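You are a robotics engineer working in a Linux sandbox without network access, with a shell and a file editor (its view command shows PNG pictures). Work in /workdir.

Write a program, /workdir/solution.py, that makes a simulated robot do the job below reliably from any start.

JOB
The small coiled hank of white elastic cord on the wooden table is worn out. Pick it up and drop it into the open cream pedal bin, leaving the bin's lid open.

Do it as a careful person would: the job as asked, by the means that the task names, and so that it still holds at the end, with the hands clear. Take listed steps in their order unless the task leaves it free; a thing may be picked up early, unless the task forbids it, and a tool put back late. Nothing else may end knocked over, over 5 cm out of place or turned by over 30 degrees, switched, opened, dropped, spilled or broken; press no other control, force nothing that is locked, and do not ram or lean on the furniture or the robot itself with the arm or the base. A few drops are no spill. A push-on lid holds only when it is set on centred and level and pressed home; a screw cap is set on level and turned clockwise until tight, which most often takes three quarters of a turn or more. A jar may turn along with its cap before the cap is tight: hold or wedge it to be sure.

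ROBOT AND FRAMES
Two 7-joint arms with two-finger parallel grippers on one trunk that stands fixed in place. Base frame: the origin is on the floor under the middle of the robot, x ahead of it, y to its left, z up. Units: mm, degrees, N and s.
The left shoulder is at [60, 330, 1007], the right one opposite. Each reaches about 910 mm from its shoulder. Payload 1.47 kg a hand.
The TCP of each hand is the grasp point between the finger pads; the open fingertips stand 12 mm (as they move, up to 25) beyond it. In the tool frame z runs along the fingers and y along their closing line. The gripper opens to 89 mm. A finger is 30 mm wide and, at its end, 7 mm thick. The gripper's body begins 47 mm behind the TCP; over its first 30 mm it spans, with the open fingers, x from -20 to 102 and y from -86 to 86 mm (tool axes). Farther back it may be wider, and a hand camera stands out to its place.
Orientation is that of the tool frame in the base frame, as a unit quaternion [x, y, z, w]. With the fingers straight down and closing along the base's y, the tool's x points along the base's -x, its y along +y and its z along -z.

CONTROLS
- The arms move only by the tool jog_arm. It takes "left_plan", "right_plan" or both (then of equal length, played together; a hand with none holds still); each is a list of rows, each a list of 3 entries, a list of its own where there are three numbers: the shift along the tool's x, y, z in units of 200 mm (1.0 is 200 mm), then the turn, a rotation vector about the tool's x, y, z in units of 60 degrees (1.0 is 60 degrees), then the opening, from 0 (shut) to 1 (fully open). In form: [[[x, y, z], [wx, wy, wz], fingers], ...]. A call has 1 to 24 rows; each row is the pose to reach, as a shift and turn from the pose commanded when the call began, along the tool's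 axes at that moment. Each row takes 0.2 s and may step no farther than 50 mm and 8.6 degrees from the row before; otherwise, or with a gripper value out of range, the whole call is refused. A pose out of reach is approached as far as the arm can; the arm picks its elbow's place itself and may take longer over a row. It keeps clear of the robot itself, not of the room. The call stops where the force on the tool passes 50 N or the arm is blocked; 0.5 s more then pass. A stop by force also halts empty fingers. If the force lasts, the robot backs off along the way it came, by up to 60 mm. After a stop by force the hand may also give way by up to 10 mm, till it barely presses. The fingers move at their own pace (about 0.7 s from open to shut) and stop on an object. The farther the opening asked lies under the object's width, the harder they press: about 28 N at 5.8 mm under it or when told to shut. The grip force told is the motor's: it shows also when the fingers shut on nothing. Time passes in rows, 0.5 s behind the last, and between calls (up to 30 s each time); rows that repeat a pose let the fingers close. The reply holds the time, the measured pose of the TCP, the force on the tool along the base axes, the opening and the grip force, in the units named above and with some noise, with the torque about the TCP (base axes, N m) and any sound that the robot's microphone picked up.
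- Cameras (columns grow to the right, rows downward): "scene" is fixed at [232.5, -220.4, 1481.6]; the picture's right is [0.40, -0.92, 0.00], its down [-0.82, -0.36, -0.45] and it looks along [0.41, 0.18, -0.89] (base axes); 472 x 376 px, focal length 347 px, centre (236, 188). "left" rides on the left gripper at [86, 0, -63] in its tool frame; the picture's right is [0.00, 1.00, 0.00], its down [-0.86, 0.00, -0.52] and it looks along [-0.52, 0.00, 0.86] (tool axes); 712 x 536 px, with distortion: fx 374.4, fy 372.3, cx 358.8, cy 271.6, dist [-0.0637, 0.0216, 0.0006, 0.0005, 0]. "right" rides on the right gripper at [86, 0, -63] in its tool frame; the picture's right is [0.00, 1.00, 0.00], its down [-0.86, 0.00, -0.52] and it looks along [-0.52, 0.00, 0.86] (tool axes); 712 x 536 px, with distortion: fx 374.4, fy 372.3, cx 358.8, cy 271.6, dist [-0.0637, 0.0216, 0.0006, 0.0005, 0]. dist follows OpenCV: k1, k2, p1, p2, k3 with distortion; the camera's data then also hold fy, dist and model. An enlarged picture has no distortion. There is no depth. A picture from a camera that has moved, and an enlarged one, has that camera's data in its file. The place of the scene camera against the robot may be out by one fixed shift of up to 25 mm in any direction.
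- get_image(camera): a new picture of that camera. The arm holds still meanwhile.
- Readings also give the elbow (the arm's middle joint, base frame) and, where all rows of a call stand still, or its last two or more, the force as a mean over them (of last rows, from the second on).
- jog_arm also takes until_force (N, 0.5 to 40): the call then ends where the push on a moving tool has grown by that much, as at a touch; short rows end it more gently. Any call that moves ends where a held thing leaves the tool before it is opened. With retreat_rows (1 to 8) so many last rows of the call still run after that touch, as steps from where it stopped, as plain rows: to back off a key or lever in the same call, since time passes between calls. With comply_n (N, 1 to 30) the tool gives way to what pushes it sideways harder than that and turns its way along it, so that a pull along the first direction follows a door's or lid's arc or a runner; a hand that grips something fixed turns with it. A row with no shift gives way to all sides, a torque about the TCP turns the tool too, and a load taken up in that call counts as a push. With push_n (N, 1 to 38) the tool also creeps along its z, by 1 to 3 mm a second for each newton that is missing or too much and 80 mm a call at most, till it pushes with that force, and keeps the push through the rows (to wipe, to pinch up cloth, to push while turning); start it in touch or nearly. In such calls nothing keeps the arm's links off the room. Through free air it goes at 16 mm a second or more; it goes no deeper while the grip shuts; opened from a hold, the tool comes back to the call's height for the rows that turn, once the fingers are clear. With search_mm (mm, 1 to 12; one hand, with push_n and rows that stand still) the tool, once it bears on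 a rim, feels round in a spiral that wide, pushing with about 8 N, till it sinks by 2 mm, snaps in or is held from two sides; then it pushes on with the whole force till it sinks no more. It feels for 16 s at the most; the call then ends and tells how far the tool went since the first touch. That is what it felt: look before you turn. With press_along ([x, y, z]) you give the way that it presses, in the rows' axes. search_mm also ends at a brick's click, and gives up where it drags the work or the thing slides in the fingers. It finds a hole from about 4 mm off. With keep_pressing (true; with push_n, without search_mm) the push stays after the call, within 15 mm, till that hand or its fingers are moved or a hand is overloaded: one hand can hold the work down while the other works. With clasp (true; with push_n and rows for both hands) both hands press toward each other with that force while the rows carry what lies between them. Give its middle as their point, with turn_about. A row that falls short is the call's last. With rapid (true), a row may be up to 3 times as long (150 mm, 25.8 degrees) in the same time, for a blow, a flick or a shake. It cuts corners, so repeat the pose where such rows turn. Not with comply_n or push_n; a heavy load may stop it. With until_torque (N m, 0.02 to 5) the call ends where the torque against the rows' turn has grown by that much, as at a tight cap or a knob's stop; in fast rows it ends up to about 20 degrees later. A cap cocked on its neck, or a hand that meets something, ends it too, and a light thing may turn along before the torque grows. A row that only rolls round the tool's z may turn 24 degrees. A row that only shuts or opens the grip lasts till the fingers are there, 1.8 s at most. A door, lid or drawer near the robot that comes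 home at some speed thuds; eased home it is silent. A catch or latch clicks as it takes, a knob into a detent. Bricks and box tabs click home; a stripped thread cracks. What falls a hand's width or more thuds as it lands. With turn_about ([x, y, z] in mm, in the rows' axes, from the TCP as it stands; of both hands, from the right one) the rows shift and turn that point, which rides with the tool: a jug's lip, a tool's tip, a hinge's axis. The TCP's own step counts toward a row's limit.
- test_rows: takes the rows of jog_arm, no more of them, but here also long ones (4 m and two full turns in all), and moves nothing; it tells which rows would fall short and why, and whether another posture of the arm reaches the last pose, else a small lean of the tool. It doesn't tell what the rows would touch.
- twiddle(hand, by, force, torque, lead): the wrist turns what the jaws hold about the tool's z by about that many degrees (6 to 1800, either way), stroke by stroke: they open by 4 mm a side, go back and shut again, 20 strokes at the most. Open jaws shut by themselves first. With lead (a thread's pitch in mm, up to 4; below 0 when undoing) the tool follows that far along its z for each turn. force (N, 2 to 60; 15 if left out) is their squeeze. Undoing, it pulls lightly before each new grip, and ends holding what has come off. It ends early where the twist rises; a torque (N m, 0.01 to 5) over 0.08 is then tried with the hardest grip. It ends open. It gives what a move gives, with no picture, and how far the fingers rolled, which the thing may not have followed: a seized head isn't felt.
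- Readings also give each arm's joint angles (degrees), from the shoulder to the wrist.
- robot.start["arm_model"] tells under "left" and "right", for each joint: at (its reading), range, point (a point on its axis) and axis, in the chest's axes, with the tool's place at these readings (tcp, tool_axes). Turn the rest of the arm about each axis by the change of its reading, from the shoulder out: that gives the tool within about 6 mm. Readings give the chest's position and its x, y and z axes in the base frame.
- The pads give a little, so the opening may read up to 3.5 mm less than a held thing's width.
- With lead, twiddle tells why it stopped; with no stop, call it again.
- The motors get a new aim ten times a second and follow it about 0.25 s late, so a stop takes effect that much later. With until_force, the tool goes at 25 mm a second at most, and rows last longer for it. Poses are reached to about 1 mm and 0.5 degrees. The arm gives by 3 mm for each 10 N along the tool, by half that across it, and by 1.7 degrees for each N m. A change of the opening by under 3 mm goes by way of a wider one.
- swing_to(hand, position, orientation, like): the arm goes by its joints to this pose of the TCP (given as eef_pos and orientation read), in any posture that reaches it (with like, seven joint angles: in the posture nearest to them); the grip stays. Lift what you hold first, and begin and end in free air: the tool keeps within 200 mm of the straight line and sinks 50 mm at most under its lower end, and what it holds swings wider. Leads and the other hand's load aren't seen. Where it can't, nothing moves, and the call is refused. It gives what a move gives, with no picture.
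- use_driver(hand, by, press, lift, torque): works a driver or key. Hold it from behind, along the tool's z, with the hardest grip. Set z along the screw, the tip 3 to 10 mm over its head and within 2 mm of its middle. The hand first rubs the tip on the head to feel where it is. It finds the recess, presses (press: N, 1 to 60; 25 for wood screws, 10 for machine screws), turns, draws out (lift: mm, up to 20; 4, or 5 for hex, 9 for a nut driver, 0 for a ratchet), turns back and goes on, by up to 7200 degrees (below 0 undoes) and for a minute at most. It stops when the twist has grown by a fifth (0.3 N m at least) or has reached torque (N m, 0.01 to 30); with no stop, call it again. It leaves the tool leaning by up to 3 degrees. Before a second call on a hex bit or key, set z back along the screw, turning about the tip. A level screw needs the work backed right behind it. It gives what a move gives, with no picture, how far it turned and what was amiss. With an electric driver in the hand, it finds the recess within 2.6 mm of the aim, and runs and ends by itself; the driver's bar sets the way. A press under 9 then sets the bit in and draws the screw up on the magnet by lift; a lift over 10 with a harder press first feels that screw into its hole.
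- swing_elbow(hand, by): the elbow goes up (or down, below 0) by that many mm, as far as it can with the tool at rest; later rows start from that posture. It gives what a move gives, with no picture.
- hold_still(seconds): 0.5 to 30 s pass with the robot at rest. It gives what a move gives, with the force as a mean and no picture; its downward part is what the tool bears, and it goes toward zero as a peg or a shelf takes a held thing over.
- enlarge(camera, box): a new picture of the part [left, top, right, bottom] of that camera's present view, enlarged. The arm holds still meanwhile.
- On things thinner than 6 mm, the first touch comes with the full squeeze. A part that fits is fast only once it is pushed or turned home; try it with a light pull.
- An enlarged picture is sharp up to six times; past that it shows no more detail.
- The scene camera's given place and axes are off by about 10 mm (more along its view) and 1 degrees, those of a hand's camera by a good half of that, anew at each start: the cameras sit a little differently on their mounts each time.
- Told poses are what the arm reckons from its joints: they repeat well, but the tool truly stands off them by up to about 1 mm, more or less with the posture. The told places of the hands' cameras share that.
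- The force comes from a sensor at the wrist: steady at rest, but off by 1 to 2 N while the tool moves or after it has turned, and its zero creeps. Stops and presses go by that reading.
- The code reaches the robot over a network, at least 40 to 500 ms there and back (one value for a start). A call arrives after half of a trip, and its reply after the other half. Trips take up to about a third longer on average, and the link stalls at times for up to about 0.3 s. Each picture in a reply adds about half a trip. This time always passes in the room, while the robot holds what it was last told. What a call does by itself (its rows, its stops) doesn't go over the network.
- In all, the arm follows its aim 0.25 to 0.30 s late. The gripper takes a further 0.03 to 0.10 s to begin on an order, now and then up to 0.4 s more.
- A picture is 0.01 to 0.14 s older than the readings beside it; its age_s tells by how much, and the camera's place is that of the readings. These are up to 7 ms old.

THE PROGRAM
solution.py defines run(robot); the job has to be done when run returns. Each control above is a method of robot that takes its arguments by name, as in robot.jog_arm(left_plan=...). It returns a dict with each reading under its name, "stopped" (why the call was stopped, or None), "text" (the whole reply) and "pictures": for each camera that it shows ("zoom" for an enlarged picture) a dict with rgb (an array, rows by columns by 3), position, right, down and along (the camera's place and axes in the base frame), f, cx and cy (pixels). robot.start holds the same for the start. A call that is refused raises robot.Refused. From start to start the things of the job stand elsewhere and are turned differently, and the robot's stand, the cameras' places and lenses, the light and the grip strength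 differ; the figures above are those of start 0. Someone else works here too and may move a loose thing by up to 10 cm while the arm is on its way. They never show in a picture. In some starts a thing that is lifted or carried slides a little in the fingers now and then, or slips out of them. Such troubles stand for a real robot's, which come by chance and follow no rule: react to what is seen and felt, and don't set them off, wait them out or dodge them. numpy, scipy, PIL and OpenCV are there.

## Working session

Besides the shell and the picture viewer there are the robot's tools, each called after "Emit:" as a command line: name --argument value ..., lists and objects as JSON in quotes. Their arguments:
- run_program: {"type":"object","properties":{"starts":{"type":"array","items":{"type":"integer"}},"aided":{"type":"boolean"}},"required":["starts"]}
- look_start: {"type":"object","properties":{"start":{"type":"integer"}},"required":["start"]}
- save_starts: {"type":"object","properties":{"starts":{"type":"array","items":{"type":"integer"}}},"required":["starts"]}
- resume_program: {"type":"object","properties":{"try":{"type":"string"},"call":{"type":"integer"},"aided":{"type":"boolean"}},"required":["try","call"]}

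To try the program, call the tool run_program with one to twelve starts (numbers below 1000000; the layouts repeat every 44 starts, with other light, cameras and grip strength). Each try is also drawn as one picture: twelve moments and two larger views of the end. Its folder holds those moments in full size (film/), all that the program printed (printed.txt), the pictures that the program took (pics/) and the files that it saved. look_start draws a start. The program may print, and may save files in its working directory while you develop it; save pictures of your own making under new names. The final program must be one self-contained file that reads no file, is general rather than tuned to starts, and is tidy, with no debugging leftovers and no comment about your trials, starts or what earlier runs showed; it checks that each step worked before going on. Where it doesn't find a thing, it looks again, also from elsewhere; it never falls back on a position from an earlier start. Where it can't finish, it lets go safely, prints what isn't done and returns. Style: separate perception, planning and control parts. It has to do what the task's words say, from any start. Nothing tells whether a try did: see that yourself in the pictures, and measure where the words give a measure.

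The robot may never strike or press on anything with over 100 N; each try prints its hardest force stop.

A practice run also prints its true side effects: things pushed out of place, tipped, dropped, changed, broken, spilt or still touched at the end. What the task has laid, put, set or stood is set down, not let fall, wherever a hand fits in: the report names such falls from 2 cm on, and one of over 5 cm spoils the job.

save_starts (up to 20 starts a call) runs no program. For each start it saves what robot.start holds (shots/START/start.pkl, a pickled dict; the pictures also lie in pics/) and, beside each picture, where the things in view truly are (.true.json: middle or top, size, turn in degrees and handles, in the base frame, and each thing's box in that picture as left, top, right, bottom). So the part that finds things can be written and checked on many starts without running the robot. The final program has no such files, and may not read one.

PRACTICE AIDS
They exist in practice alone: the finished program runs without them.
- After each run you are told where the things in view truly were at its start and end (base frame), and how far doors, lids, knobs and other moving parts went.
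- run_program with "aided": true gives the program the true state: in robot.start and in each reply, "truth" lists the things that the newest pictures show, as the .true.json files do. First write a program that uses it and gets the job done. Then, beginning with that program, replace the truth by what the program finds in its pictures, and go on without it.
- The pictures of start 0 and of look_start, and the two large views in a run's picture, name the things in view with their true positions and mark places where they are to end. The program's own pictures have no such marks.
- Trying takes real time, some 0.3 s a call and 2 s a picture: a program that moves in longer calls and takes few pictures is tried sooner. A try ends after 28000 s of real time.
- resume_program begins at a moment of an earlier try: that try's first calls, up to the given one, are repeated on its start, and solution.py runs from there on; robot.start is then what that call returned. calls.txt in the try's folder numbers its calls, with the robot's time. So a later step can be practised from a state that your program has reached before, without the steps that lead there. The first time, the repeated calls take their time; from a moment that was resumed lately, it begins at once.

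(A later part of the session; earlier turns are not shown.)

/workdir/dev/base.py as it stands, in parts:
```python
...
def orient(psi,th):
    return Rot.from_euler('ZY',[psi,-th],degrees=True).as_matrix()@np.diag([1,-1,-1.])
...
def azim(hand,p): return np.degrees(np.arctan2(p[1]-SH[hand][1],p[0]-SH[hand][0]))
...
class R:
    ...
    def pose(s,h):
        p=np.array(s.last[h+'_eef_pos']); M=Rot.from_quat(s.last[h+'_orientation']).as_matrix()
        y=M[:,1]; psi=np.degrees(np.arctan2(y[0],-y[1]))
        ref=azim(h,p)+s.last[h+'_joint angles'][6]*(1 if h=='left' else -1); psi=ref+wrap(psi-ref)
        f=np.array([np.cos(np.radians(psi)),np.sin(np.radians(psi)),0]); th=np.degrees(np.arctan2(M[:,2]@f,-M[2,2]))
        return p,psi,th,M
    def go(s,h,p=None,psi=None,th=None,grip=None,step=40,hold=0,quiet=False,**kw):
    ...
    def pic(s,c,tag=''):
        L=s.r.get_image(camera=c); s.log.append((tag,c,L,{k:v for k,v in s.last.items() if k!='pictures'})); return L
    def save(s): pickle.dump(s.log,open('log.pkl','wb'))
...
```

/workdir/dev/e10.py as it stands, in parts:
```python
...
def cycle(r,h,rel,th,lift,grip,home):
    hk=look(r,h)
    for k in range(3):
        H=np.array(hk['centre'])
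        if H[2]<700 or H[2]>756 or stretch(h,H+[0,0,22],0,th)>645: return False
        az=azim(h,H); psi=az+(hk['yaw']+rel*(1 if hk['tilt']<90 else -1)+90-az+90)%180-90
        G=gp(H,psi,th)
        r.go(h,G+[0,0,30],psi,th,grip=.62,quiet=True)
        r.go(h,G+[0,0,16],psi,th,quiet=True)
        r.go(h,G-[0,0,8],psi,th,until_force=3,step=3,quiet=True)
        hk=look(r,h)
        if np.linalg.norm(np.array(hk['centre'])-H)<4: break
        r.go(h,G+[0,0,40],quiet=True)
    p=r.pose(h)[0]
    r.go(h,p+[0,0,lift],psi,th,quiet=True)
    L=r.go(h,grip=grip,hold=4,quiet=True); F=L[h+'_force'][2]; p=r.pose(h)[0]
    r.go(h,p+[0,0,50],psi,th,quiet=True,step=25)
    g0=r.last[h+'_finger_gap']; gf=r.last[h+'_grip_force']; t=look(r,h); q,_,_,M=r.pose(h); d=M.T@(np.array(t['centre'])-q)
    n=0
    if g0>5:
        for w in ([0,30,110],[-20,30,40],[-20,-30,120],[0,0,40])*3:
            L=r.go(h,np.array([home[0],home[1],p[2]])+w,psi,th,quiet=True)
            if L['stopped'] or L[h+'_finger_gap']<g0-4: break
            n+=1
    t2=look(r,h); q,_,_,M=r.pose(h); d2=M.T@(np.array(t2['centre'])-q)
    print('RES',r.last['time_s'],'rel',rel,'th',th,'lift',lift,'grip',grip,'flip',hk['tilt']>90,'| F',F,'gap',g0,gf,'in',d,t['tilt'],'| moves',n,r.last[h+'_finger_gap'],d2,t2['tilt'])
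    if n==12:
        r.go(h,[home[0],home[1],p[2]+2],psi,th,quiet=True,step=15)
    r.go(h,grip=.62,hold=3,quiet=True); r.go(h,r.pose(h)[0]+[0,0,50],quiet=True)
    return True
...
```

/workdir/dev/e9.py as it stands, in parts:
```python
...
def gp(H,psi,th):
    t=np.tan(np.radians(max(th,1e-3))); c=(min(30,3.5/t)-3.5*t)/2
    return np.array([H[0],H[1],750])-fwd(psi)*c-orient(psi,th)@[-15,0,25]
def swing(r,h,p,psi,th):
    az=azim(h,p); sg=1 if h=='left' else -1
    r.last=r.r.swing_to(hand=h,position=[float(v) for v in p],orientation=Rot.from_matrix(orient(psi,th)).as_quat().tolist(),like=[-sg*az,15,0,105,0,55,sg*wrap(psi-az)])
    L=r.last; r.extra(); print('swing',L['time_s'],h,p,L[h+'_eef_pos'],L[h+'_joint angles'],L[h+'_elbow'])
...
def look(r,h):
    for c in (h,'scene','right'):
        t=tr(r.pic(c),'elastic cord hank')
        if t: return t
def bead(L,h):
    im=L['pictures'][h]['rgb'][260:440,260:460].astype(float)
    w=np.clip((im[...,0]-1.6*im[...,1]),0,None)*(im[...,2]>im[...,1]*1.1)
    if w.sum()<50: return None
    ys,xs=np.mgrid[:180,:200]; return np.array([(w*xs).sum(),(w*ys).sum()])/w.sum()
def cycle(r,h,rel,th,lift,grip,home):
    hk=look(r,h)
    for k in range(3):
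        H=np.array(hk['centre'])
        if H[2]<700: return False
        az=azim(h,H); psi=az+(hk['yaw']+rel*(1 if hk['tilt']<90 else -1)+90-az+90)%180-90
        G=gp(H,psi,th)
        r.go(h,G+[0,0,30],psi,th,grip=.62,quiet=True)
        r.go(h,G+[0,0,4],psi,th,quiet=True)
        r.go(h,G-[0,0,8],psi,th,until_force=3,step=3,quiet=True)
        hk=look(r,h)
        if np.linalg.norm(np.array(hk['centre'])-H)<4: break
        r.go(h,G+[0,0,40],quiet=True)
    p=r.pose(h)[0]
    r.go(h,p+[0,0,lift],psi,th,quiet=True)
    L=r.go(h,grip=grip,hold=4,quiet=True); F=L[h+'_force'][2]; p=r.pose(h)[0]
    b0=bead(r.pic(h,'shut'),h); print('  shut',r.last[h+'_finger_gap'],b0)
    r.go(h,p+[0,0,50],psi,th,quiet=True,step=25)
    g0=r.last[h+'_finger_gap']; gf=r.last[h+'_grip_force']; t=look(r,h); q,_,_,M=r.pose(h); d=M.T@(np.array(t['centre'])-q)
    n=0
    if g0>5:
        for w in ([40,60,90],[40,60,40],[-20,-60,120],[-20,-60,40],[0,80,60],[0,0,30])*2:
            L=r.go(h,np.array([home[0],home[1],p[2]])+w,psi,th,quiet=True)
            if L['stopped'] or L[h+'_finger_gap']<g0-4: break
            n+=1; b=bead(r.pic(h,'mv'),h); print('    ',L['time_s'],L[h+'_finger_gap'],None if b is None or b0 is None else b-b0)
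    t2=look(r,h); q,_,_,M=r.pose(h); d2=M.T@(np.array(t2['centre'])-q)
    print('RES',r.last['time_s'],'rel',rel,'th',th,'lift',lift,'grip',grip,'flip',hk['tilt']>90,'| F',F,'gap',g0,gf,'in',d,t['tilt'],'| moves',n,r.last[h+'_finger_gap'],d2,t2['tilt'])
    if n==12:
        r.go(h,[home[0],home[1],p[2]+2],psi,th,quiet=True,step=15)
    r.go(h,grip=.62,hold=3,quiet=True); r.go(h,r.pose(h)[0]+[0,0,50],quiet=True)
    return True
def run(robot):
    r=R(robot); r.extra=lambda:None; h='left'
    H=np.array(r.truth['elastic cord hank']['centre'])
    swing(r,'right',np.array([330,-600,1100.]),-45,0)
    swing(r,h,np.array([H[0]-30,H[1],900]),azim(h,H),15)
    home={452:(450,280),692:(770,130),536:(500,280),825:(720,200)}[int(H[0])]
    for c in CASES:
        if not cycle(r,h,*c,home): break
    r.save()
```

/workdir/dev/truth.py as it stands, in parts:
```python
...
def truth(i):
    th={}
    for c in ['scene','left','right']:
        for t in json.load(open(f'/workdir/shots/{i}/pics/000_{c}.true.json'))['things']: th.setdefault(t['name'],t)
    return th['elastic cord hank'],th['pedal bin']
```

Emit:
resume_program --try "runs/020_start23" --call 15

```text
start 23: the program ran to its end; ended at 34 s after 3 calls; force stops 0; side effects: none; picture: runs/022_start23/film.png
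truly, at the start (base frame, mm): elastic cord hank middle [536.0, 265.0, 753.0], turned -23.0 degrees; pedal bin middle [630.0, -326.0, 172.0], turned -176.0 degrees; cotton square middle [725.0, -16.0, 763.0], its own corners [[621.0, 85.0, 764.0], [619.0, -108.0, 763.0], [816.0, -111.0, 763.0], [818.0, 83.0, 763.0]], 100% lying open; wool pressing mat middle [730.0, -12.0, 756.0], turned -90.0 degrees; die press lever middle [806.0, 280.0, 881.0], turned to -0.0 degrees (shut 0.0, open 36.0); stiff felt square middle [765.0, 175.0, 751.0], turned -96.0 degrees; sponge middle [958.0, -370.0, 816.0]
truly, at the end (base frame, mm): elastic cord hank middle [615.0, -331.0, 27.0], turned -58.0 degrees; pedal bin middle [630.0, -326.0, 172.0], turned -176.0 degrees; cotton square middle [725.0, -16.0, 763.0], its own corners [[621.0, 85.0, 764.0], [619.0, -108.0, 763.0], [816.0, -111.0, 763.0], [818.0, 83.0, 763.0]], 100% lying open; wool pressing mat middle [730.0, -12.0, 756.0], turned -90.0 degrees; pedal bin lid middle [642.0, -474.0, 474.0], turned to 94.0 degrees (shut 0.0, open 94.0)
truly, parts that move: die press lever turns from 0 (shut) to 36 (open) degrees: -0 at the start, -0 to -0 on the way, -0 at the end; pedal bin lid turns from 0 (shut) to 94 (open) degrees: 94 at the start, 94 to 94 on the way, 94 at the end; left craft cupboard door turns from 0 (shut) to 108 (open) degrees: 0 at the start, 0 to 0 on the way, 0 at the end; pedal turns from 0 (shut) to 6 (open) degrees: -0 at the start, -0 to -0 on the way, -0 at the end
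   >> heard: thud
```

```bash
cd /workdir
python3 - <<'E'
s=open('dev/e9.py').read()
s=s.replace("([40,60,90],[40,60,40],[-20,-60,120],[-20,-60,40],[0,80,60],[0,0,30])*2","([0,40,110],[-20,40,40],[-20,-40,120],[0,0,40])*3")
s=s.replace("home={452:(450,280),692:(770,130),536:(500,280),825:(720,200)}[int(H[0])]","home={452:(420,330),597:(520,400),737:(660,360)}[int(H[0])]")
s=s.replace("        if H[2]<700: return False\n","        if H[2]<700 or H[2]>756: return False\n")
s=s.replace("r.go(h,G+[0,0,4],psi,th,quiet=True)","r.go(h,G+[0,0,16],psi,th,quiet=True)")
s=s.replace("print('    ',L['time_s'],L[h+'_finger_gap'],None if b is None or b0 is None else b-b0)","print(' |',L[h+'_finger_gap'],L[h+'_grip_force'],None if b is None or b0 is None else b-b0,end='')")
s=s.replace("print('RES'","print('\\nRES'")
open('dev/e12.py','w').write(s)
E
(cat dev/base.py; echo "CASES=[(62,0,2,.27),(62,0,2,.255),(62,0,2,.27),(62,0,2,.255)]"; cat dev/e12.py) > solution.py
```

```text
(no output)
```

Emit:
run_program --starts '[15,26]' --aided true

```text
start 15: the program ran to its end; ended at 129 s after 132 calls; force stops 0; side effects: none; picture: runs/023_start15/film.png
truly, at the start (base frame, mm): elastic cord hank middle [452.0, 266.0, 753.0], turned 1.0 degrees; pedal bin middle [531.0, -401.0, 172.0], turned 128.0 degrees; cotton square middle [675.0, 34.0, 763.0], its own corners [[571.0, 136.0, 764.0], [569.0, -58.0, 763.0], [767.0, -61.0, 763.0], [768.0, 133.0, 763.0]], 100% lying open; wool pressing mat middle [680.0, 38.0, 756.0], turned -90.0 degrees; stiff felt square middle [715.0, 225.0, 751.0], turned -96.0 degrees; die press lever middle [756.0, 330.0, 881.0], turned to -0.0 degrees (shut 0.0, open 36.0); stiff felt square middle [783.0, 225.0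, 751.0], turned -87.0 degrees
truly, at the end (base frame, mm): elastic cord hank middle [417.0, 334.0, 752.0], turned 142.0 degrees; pedal bin middle [531.0, -401.0, 172.0], turned 128.0 degrees; stiff felt square middle [715.0, 225.0, 751.0], turned -96.0 degrees; cotton square middle [675.0, 34.0, 763.0], its own corners [[571.0, 136.0, 764.0], [569.0, -58.0, 763.0], [767.0, -61.0, 763.0], [768.0, 133.0, 763.0]], 100% lying open; wool pressing mat middle [680.0, 38.0, 756.0], turned -90.0 degrees
truly, parts that move: die press lever turns from 0 (shut) to 36 (open) degrees: -0 at the start, -0 to -0 on the way, -0 at the end
swing 3.6 right [ 330. -600. 1100.] [330.2, -600.2, 1100.2] [-43.9, -18.5, -0.9, 113.8, -0.3, 84.4, 0.6] [27.9, -301.0, 1301.9]
swing 7.1 left [422. 266. 900.] [421.7, 266.2, 899.8] [-26.9, -30.1, 39.1, 155.9, 31.2, 36.8, -22.0] [-25.0, 249.9, 1281.0]
  shut 25.9 [ 82.8 108.4]
 | 25.9 4.3 [ 0.1 -0.4]
RES 21.2 rel 62 th 0 lift 2 grip 0.27 flip False | F 2.2 gap 25.9 3.8 in [ 0.1  0.8 20.7] 1 | moves 1 24.0 [-24.  -15.4  73.2] 170
  shut 25.7 [79.1 86.5]
 | 25.7 7.6 [-0.  -0.8] | 25.7 8.0 [ 0.  -0.7] | 25.2 7.1 [-1.2  0.8] | 25.2 6.9 [-1.3  0.3] | 25.2 6.2 [-1.4  0.9] | 25.2 7.0 [-1.4  0.5] | 25.2 5.9 [-1.6  0.7] | 25.2 6.8 [-1.4  0.8] | 25.2 6.6 [-1.4  0.9] | 25.2 6.8 [-1.5  0.6] | 25.2 6.2 [-1.5  0.8] | 25.2 6.2 [-1.7  5.2]
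RES 54.6 rel 62 th 0 lift 2 grip 0.255 flip True | F 3.3 gap 25.7 8.1 in [-0.3  0.7 22.6] 169 | moves 12 25.2 [ 0.1  0.2 19.7] 172
  shut 25.2 [76.6 92.9]
 | 24.7 1.5 [-0.  -0.4] | 24.7 1.6 [-0.  -0.3] | 24.7 1.6 [-0.2 -0.5] | 24.7 1.6 [ 0.1 -0.2] | 24.7 1.3 [-0.  -0.3] | 24.7 2.2 [-0.  -0.3] | 24.7 1.1 [-0.2 -0.4] | 24.7 1.5 [ 0.  -0.2] | 24.7 1.7 [ 0.  -0.3] | 24.7 1.2 [-0.1 -0.3] | 24.7 1.5 [-0.1 -0.3] | 24.7 0.9 [-0.1 -0.3]
RES 89.4 rel 62 th 0 lift 2 grip 0.27 flip True | F 2.5 gap 24.7 1.6 in [-1.3  0.1 22. ] 167 | moves 12 24.7 [-2.4 -0.2 21.7] 167
  shut 24.5 [76.1 99.7]
 | 24.5 2.6 [-0.1 -0.5] | 24.5 2.2 [-0.  -0.7] | 24.5 2.3 [-0.1 -0.5] | 24.5 2.3 [-0.1 -0.3] | 24.5 2.3 [-0.1 -0.6] | 24.5 2.4 [-0.2 -0.6] | 24.5 2.7 [-0.2 -0.4] | 24.5 2.4 [-0.1 -0.5] | 24.5 2.6 [-0.  -0.5] | 24.5 2.3 [-0.1 -0.5] | 24.5 2.6 [-0.1 -0.3] | 24.5 1.9 [-0.1 -0.3]
RES 124.0 rel 62 th 0 lift 2 grip 0.255 flip True | F 3.0 gap 24.5 2.7 in [-2.9  0.1 20.2] 159 | moves 12 24.5 [-3.4 -0.3 20.3] 159

start 26: the program ran to its end; ended at 97 s after 86 calls; force stops 0; side effects: none; picture: runs/023_start26/film.png
truly, at the start (base frame, mm): elastic cord hank middle [597.0, 297.0, 753.0], turned -68.0 degrees; pedal bin middle [562.0, -303.0, 172.0], turned -84.0 degrees; sponge middle [1008.0, -220.0, 816.0]; cotton square middle [775.0, 134.0, 763.0], its own corners [[671.0, 235.0, 764.0], [669.0, 42.0, 763.0], [867.0, 39.0, 763.0], [868.0, 232.0, 763.0]], 100% lying open; wool pressing mat middle [780.0, 138.0, 756.0], turned -90.0 degrees
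truly, at the end (base frame, mm): elastic cord hank middle [629.0, 377.0, 753.0], turned -118.0 degrees; pedal bin middle [562.0, -303.0, 172.0], turned -84.0 degrees; tailor's chalk middle [711.0, 632.0, 753.0], turned -70.0 degrees; die press lever middle [856.0, 430.0, 881.0], turned to -0.0 degrees (shut 0.0, open 36.0); stiff felt square middle [815.0, 325.0, 751.0], turned -96.0 degrees; stiff felt square middle [883.0, 325.0, 751.0], turned -87.0 degrees; cotton square middle [775.0, 134.0, 763.0], its own corners [[671.0, 235.0, 764.0], [669.0, 42.0, 763.0], [867.0, 39.0, 763.0], [868.0, 232.0, 763.0]], 100% lying open; wool pressing mat middle [780.0, 138.0, 756.0], turned -90.0 degrees
truly, parts that move: die press lever turns from 0 (shut) to 36 (open) degrees: -0 at the start, -0 to -0 on the way, -0 at the end
swing 3.9 right [ 330. -600. 1100.] [329.5, -600.0, 1099.9] [-45.6, -18.4, 0.5, 113.7, 0.1, 84.7, -0.1] [30.9, -298.9, 1301.9]
swing 7.8 left [567. 297. 900.] [567.0, 296.7, 899.7] [5.5, 3.1, -1.7, 130.2, -0.2, 31.8, 0.6] [127.9, 324.9, 1297.1]
  shut 25.5 [114.7 104.1]

RES 22.8 rel 62 th 0 lift 2 grip 0.27 flip False | F 2.4 gap 25.5 3.4 in [-0.3  0.1 19.7] 9 | moves 0 23.9 [  7.9 -18.5 132.4] 0
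  shut 25.8 [ 99.8 121.7]
 | 25.8 10.1 [ 0.5 -0.6] | 25.8 10.7 [ 0.4 -0.4] | 25.5 0.6 [ 0.1 -0.3] | 25.5 10.5 [ 0.6 -0.5] | 25.5 10.4 [ 0.7 -0.5] | 25.1 9.7 [-0.5 -2.7] | 25.1 10.2 [-0.7 -2.5] | 25.1 9.9 [-0.6 -2.9] | 25.1 9.7 [-0.8 -2.6] | 25.1 9.6 [-0.5 -3.1] | 25.1 9.4 [-0.8 -2.5] | 25.1 9.7 [-0.6 -2.6]
RES 59.1 rel 62 th 0 lift 2 grip 0.255 flip False | F 2.5 gap 25.8 10.4 in [ 0.7  0.8 20.8] 5 | moves 12 25.1 [ 0.7  1.2 21.3] 7
  shut 25.5 [ 99.4 126.5]
 | 23.9 0.1 None
RES 76.1 rel 62 th 0 lift 2 grip 0.27 flip False | F 2.1 gap 25.5 4.7 in [-1.   1.4 20. ] 4 | moves 1 23.6 [-10.8  19.  135.3] 167
  shut 25.8 [96.8 95. ]
 | 22.4 0.1 None
RES 93.6 rel 62 th 0 lift 2 grip 0.255 flip True | F 2.6 gap 25.8 9.8 in [ 0.4  1.5 23.5] 168 | moves 1 22.4 [111.3  59.2 131.3] 0
```

```bash
cd /workdir; python3 - <<'E'
b=open('dev/base.py').read()
b+='''    def path(s,h,ws,**kw):
        q,_,_,M=s.pose(h)
        rows=[[(M.T@(w-q)/200).tolist(),(Rot.from_matrix(M.T@N).as_rotvec(degrees=True)/60).tolist(),s.grip[h]] for w,N in ws]
        s.last=s.r.jog_arm(**{h+'_plan':rows},**kw); return s.last
    def to(s,h,p,N,step=40,**kw):
        q,_,_,M=s.pose(h); v=Rot.from_matrix(M.T@N).as_rotvec()
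        n=int(max(1,np.ceil(np.linalg.norm(p-q)/step),np.ceil(np.degrees(np.linalg.norm(v))/7.5)))
        return s.path(h,[(q+(p-q)*k/n,M@Rot.from_rotvec(v*k/n).as_matrix()) for k in range(1,n+1)][:24],**kw)
'''
open('dev/base.py','w').write(b)
s=open('dev/e9.py').read(); s=s[:s.index('def cycle')]
s+='''
def cycle(r,h,rel,squeeze,roll,pitch,home):
    hk=look(r,h)
    if hk is None: return False
    for k in range(3):
        H=np.array(hk['centre'])
        if H[2]<700 or H[2]>756 or H[0]>home[0]+150 or H[1]<home[1]-180: print('astray',H); return False
        az=azim(h,H); psi=az+(hk['yaw']+rel*(1 if hk['tilt']<90 else -1)+90-az+90)%180-90
        G=gp(H,psi,0)
        r.go(h,G+[0,0,16],psi,0,grip=.62)
        r.go(h,G-[0,0,8],psi,0,until_force=3,step=3)
        hk=look(r,h)
        if np.linalg.norm(np.array(hk['centre'])-H)<4: break
        r.go(h,G+[0,0,40])
    p=r.pose(h)[0]+[0,0,2]
    r.go(h,p,psi,0)
    L=r.go(h,grip=.25,hold=4); g=L[h+'_finger_gap']
    if squeeze>6: L=r.go(h,grip=0,hold=2)
    else: r.go(h,grip=.36,hold=2); L=r.go(h,grip=(g-squeeze)/88.9,hold=3)
    g0=L[h+'_finger_gap']; gf=L[h+'_grip_force']; b0=bead(r.pic(h,'shut'),h); out=''
    def held(): return r.last[h+'_grip_force']>.5 and r.last[h+'_finger_gap']>max(3,r.grip[h]*88.9+.4) and not r.last['stopped']
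    C=np.array([home[0],home[1],p[2]+65]); az=azim(h,C)
    N=orient(az,pitch)@Rot.from_euler('x',roll,degrees=True).as_matrix()
    r.to(h,C,orient(az,0))
    if held() and (roll or pitch): r.to(h,C,N)
    n=-1; T=0
    if held():
        n=0; b0=bead(r.pic(h,'mv'),h)
        for k in range(4):
            t0=r.last['time_s']
            r.path(h,[(C+[0,50*np.sin(j*np.pi/6),25-25*np.cos(j*np.pi/6)],N) for j in range(1,25)])
            T+=r.last['time_s']-t0; b=bead(r.pic(h,'mv'),h)
            out+=f" | {r.last[h+'_finger_gap']} {None if b is None or b0 is None else b-b0}"
            if not held(): break
            n+=1
    print('RES rel',rel,'sq',squeeze,'roll',roll,'pitch',pitch,'flip',hk['tilt']>90,'gap',g0,gf,'OK' if n==4 else 'LOST' if n>=0 else 'early',round(T),out)
    r.to(h,C,orient(az,0))
    r.go(h,[home[0],home[1],p[2]+(1 if held() else 20)],az,0,step=20)
    r.go(h,grip=.62,hold=3); r.go(h,r.pose(h)[0]+[0,0,50])
    return True
VERB=False
def run(robot):
    r=R(robot); r.extra=lambda:None; h='left'
    H=np.array(r.truth['elastic cord hank']['centre'])
    swing(r,'right',np.array([330,-600,1100.]),-45,0)
    swing(r,h,np.array([H[0]-30,H[1],900]),azim(h,H),15)
    home={452:(440,400),597:(540,470),737:(660,420)}[int(H[0])]
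    for c in CASES:
        if not cycle(r,h,*c,home): break
    r.save()
'''
open('dev/e13.py','w').write(s)
E
(cat dev/base.py; echo "CASES=[(62,1.2,0,0),(62,1.2,55,0),(62,9,55,0),(62,1.2,0,70),(62,9,0,70)]*3"; cat dev/e13.py) > solution.py
```

```text
(no output)
```

Emit:
run_program --starts '[26,21]' --aided true

```text
start 26: the program ran to its end; ended at 180 s after 102 calls; force stops 0; side effects: none; picture: runs/024_start26/film.png
truly, at the start (base frame, mm): elastic cord hank middle [597.0, 297.0, 753.0], turned -68.0 degrees; pedal bin middle [562.0, -303.0, 172.0], turned -84.0 degrees; sponge middle [1008.0, -220.0, 816.0]; cotton square middle [775.0, 134.0, 763.0], its own corners [[671.0, 235.0, 764.0], [669.0, 42.0, 763.0], [867.0, 39.0, 763.0], [868.0, 232.0, 763.0]], 100% lying open; wool pressing mat middle [780.0, 138.0, 756.0], turned -90.0 degrees
truly, at the end (base frame, mm): elastic cord hank middle [773.0, 358.0, 752.0], turned -177.0 degrees; pedal bin middle [562.0, -303.0, 172.0], turned -84.0 degrees; tailor's chalk middle [711.0, 632.0, 753.0], turned -70.0 degrees; die press lever middle [856.0, 430.0, 881.0], turned to -0.0 degrees (shut 0.0, open 36.0); stiff felt square middle [815.0, 325.0, 751.0], turned -96.0 degrees; stiff felt square middle [883.0, 325.0, 751.0], turned -87.0 degrees; felt offcut middle [822.0, 764.0, 758.0], its own corners [[806.0, 796.0, 757.0], [804.0, 734.0, 757.0], [843.0, 732.0, 758.0], [839.0, 792.0, 758.0]], 100% lying open; cotton square middle [775.0, 134.0, 763.0], its own corners [[671.0, 235.0, 764.0], [669.0, 42.0, 763.0], [867.0, 39.0, 763.0], [868.0, 232.0, 763.0]], 100% lying open; felt offcut middle [835.0, 757.0, 756.0], its own corners [[808.0, 790.0,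 756.0], [812.0, 718.0, 755.0], [862.0, 720.0, 757.0], [850.0, 793.0, 757.0]], 100% lying open; wool pressing mat middle [780.0, 138.0, 756.0], turned -90.0 degrees; felt offcut middle [829.0, 778.0, 754.0], its own corners [[790.0, 812.0, 753.0], [788.0, 712.0, 753.0], [862.0, 710.0, 755.0], [861.0, 852.0, 755.0]], 100% lying open; felt offcut middle [841.0, 777.0, 753.0], its own corners [[771.0, 861.0, 751.0], [796.0, 686.0, 751.0], [914.0, 702.0, 754.0], [875.0, 873.0, 753.0]], 100% lying open; stiff felt square middle [951.0, 325.0, 751.0], turned -78.0 degrees; felt offcut middle [877.0, 751.0, 756.0], its own corners [[867.0, 770.0, 757.0], [866.0, 728.0, 756.0], [894.0, 734.0, 756.0], [881.0, 771.0, 756.0]], 100% lying open
truly, parts that move: die press lever turns from 0 (shut) to 36 (open) degrees: -0 at the start, -0 to -0 on the way, -0 at the end
swing 3.9 right [ 330. -600. 1100.] [329.9, -600.1, 1100.3] [-45.2, -18.4, 0.0, 113.8, 0.3, 84.5, -0.2] [29.9, -299.9, 1301.9]
swing 7.8 left [567. 297. 900.] [567.3, 297.4, 900.3] [2.5, 3.1, 1.2, 130.0, -0.1, 32.0, 0.4] [127.9, 325.9, 1297.1]
RES rel 62 sq 1.2 roll 0 pitch 0 flip False gap 25.1 1.5 OK 24  | 25.1 [0. 0.] | 25.1 [-0. -0.] | 25.1 [0. 0.] | 25.1 [ 0.  -0.1]
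RES rel 62 sq 1.2 roll 55 pitch 0 flip False gap 25.1 13.2 LOST 17  | 25.1 [-0.1  0.1] | 25.1 [-0.   0.3] | 21.3 None
RES rel 62 sq 9 roll 55 pitch 0 flip False gap 25.8 27.7 early 0 
RES rel 62 sq 1.2 roll 0 pitch 70 flip False gap 25.1 1.5 OK 24  | 25.1 [-0.1  0.1] | 25.1 [-0.3  0. ] | 25.1 [-0.2  0.1] | 25.1 [-0.2 -0.1]
RES rel 62 sq 9 roll 0 pitch 70 flip False gap 22.4 27.3 LOST 2  | 0.0 None
astray [773. 358. 752.]

start 21: the program ran to its end; ended at 358 s after 209 calls; force stops 0; side effects: none; picture: runs/024_start21/film.png
truly, at the start (base frame, mm): elastic cord hank middle [737.0, 348.0, 753.0], turned -48.0 degrees; pedal bin middle [433.0, -171.0, 172.0], turned -109.0 degrees
truly, at the end (base frame, mm): elastic cord hank middle [600.0, 204.0, 752.0], turned -116.0 degrees; pedal bin middle [433.0, -171.0, 172.0], turned -109.0 degrees; tailor's chalk middle [861.0, 582.0, 753.0], turned -70.0 degrees; stiff felt square middle [965.0, 275.0, 751.0], turned -96.0 degrees; die press lever middle [1006.0, 380.0, 881.0], turned to -0.0 degrees (shut 0.0, open 36.0); stiff felt square middle [1033.0, 275.0, 751.0], turned -87.0 degrees; cotton square middle [925.0, 84.0, 763.0], its own corners [[821.0, 185.0, 764.0], [819.0, -8.0, 763.0], [1017.0, -11.0, 763.0], [1018.0, 182.0, 763.0]], 100% lying open; wool pressing mat middle [930.0, 88.0, 756.0], turned -90.0 degrees
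truly, parts that move: die press lever turns from 0 (shut) to 36 (open) degrees: -0 at the start, -0 to -0 on the way, -0 at the end
swing 3.6 right [ 330. -600. 1100.] [329.7, -600.1, 1099.7] [-43.7, -18.6, -1.0, 114.0, -0.4, 84.4, 0.5] [27.9, -300.9, 1301.0]
swing 7.2 left [707. 348. 900.] [706.8, 347.4, 899.9] [9.0, 28.0, -12.4, 95.9, 8.5, 42.0, -5.2] [241.8, 313.0, 1241.9]
RES rel 62 sq 1.2 roll 0 pitch 0 flip False gap 25.1 1.8 OK 23  | 25.1 [-0.1  0.1] | 25.1 [-0.1  0.3] | 25.1 [ 0. -0.] | 25.1 [-0.  0.]
RES rel 62 sq 1.2 roll 55 pitch 0 flip False gap 25.5 2.4 LOST 6  | 24.3 None
RES rel 62 sq 9 roll 55 pitch 0 flip True gap 12.5 27.8 OK 24  | 6.5 [ 1.6 -0.4] | 6.5 [ 1.7 -0.4] | 6.5 [ 1.8 -0.4] | 6.5 [ 1.9 -0.4]
RES rel 62 sq 1.2 roll 0 pitch 70 flip True gap 25.5 3.0 LOST 10  | 25.5 [-0.  0.] | 23.6 None
RES rel 62 sq 9 roll 0 pitch 70 flip False gap 25.8 27.0 LOST 18  | 25.5 [ 0.  -0.2] | 25.5 [ 0.1 -0.2] | 0.0 None
RES rel 62 sq 1.2 roll 0 pitch 0 flip False gap 25.5 3.6 OK 23  | 25.5 [-0.   0.2] | 25.5 [-0.   0.1] | 25.5 [0.  0.2] | 25.5 [0.1 0.1]
RES rel 62 sq 1.2 roll 55 pitch 0 flip False gap 25.1 11.4 LOST 5  | 21.3 None
RES rel 62 sq 9 roll 55 pitch 0 flip True gap 25.1 26.0 LOST 9  | 25.1 [ 0.3 -0.1] | 0.0 [ 59.7 -94.3]
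RES rel 62 sq 1.2 roll 0 pitch 70 flip True gap 25.1 3.1 OK 23  | 25.1 [-0.  0.] | 25.1 [0.2 0. ] | 25.1 [ 0. -0.] | 25.1 [-0.  -0.2]
RES rel 62 sq 9 roll 0 pitch 70 flip True gap 24.7 25.9 LOST 4  | 0.0 None
astray [600. 204. 752.]
```

```bash
cd /workdir; ls; ls dev runs view shots | head -150; cat dev/base.py
```

```text
dev
kin.py
mont.py
pics
runs
shots
solution.py
start0
summ.py
view
dev:
base.py
cam.py
e1.py
e10.py
e11.py
e12.py
e13.py
e2.py
e3.py
e4.py
e5.py
e6.py
e7.py
e8.py
e9.py
truth.py

runs:
003_start0
004_start0
005_start1
006_start0
006_start15
006_start16
007_start2
008_start2
009_start2
010_start2
011_start0
012_start0
013_start0
014_start0
015_start0
016_start15
016_start23
017_start15
018_start15
019_start11
019_start20
019_start21
019_start26
019_start3
019_start6
019_start67
019_start8
020_start11
020_start2
020_start23
020_start6
020_start8
021_start23
022_start23
023_start15
023_start26
024_start21
024_start26

shots:
0
1
10
11
12
13
14
15
16
17
18
19
2
20
21
22
23
24
25
26
27
28
29
3
4
5
6
7
8
9

view:
a.png
hanks.png
left0.png
right0.png
scene0.png
scene12.png
scene24.png
import numpy as np, cv2, pickle
from scipy.spatial.transform import Rotation as Rot
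np.set_printoptions(precision=1,suppress=True,linewidth=200)
SH={'left':np.array([60,330,1007.]),'right':np.array([60,-330,1007.])}
VERB=True
def orient(psi,th):
    return Rot.from_euler('ZY',[psi,-th],degrees=True).as_matrix()@np.diag([1,-1,-1.])
def stretch(hand,p,psi,th):
    z=orient(psi,th)[:,2]; v=SH[hand]-(np.array(p)-247*z); a=v@z; b=np.linalg.norm(v-a*z)
    return np.hypot(a,b-76)
def azim(hand,p): return np.degrees(np.arctan2(p[1]-SH[hand][1],p[0]-SH[hand][0]))
def wrap(a): return (a+180)%360-180
class R:
    def __init__(s,robot):
        s.r=robot; s.last=robot.start; s.grip={'left':1.,'right':1.}; s.n=0; s.log=[]
        s.truth={t['name']:t for t in robot.start.get('truth',[])} if isinstance(robot.start.get('truth'),list) else robot.start.get('truth')
    def pose(s,h):
        p=np.array(s.last[h+'_eef_pos']); M=Rot.from_quat(s.last[h+'_orientation']).as_matrix()
        y=M[:,1]; psi=np.degrees(np.arctan2(y[0],-y[1]))
        ref=azim(h,p)+s.last[h+'_joint angles'][6]*(1 if h=='left' else -1); psi=ref+wrap(psi-ref)
        f=np.array([np.cos(np.radians(psi)),np.sin(np.radians(psi)),0]); th=np.degrees(np.arctan2(M[:,2]@f,-M[2,2]))
        return p,psi,th,M
    def go(s,h,p=None,psi=None,th=None,grip=None,step=40,hold=0,quiet=False,**kw):
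        p0,psi0,th0,M=s.pose(h)
        p=p0 if p is None else np.array(p,float); psi=psi0 if psi is None else psi; th=th0 if th is None else th
        if grip is not None: s.grip[h]=grip
        n=int(max(1,np.ceil(np.linalg.norm(p-p0)/step),np.ceil(np.hypot(psi-psi0,th-th0)/7.5)))
        ws=[(p0+(p-p0)*k/n,orient(psi0+(psi-psi0)*k/n,th0+(th-th0)*k/n)) for k in range(1,n+1)]
        ws+=[ws[-1]]*hold
        for k in range(0,len(ws),24):
            q,_,_,M=s.pose(h)
            if np.linalg.norm(ws[k][0]-q)>49 or Rot.from_matrix(M.T@ws[k][1]).magnitude()>np.radians(8.5): print('SHORT'); break
            rows=[[(M.T@(w-q)/200).tolist(),(Rot.from_matrix(M.T@N).as_rotvec(degrees=True)/60).tolist(),s.grip[h]] for w,N in ws[k:k+24]]
            s.last=s.r.jog_arm(**{h+'_plan':rows},**kw)
            s.extra()
            if s.last['stopped']: break
        q,a,b,_=s.pose(h); L=s.last
        if not quiet and VERB: print(f"t{L['time_s']} {h} want {p} {psi:.0f} {th:.0f} got {q} {a:.1f} {b:.1f} gap {L[h+'_finger_gap']} gf {L[h+'_grip_force']} F {L[h+'_force']} q {L[h+'_joint angles']} el {L[h+'_elbow']} stop {L['stopped']} pics {list(L.get('pictures',{}))}")
        return L
    def pic(s,c,tag=''):
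        L=s.r.get_image(camera=c); s.log.append((tag,c,L,{k:v for k,v in s.last.items() if k!='pictures'})); return L
    def save(s): pickle.dump(s.log,open('log.pkl','wb'))
    def extra(s):
        for l in s.last['text'].split('\n'):
            if not l.startswith(('left_','right_','chest','time_s')) and 'joints allow' not in l: print('   >>',l)
    def path(s,h,ws,**kw):
        q,_,_,M=s.pose(h)
        rows=[[(M.T@(w-q)/200).tolist(),(Rot.from_matrix(M.T@N).as_rotvec(degrees=True)/60).tolist(),s.grip[h]] for w,N in ws]
        s.last=s.r.jog_arm(**{h+'_plan':rows},**kw); return s.last
    def to(s,h,p,N,step=40,**kw):
        q,_,_,M=s.pose(h); v=Rot.from_matrix(M.T@N).as_rotvec()
        n=int(max(1,np.ceil(np.linalg.norm(p-q)/step),np.ceil(np.degrees(np.linalg.norm(v))/7.5)))
        return s.path(h,[(q+(p-q)*k/n,M@Rot.from_rotvec(v*k/n).as_matrix()) for k in range(1,n+1)][:24],**kw)
```

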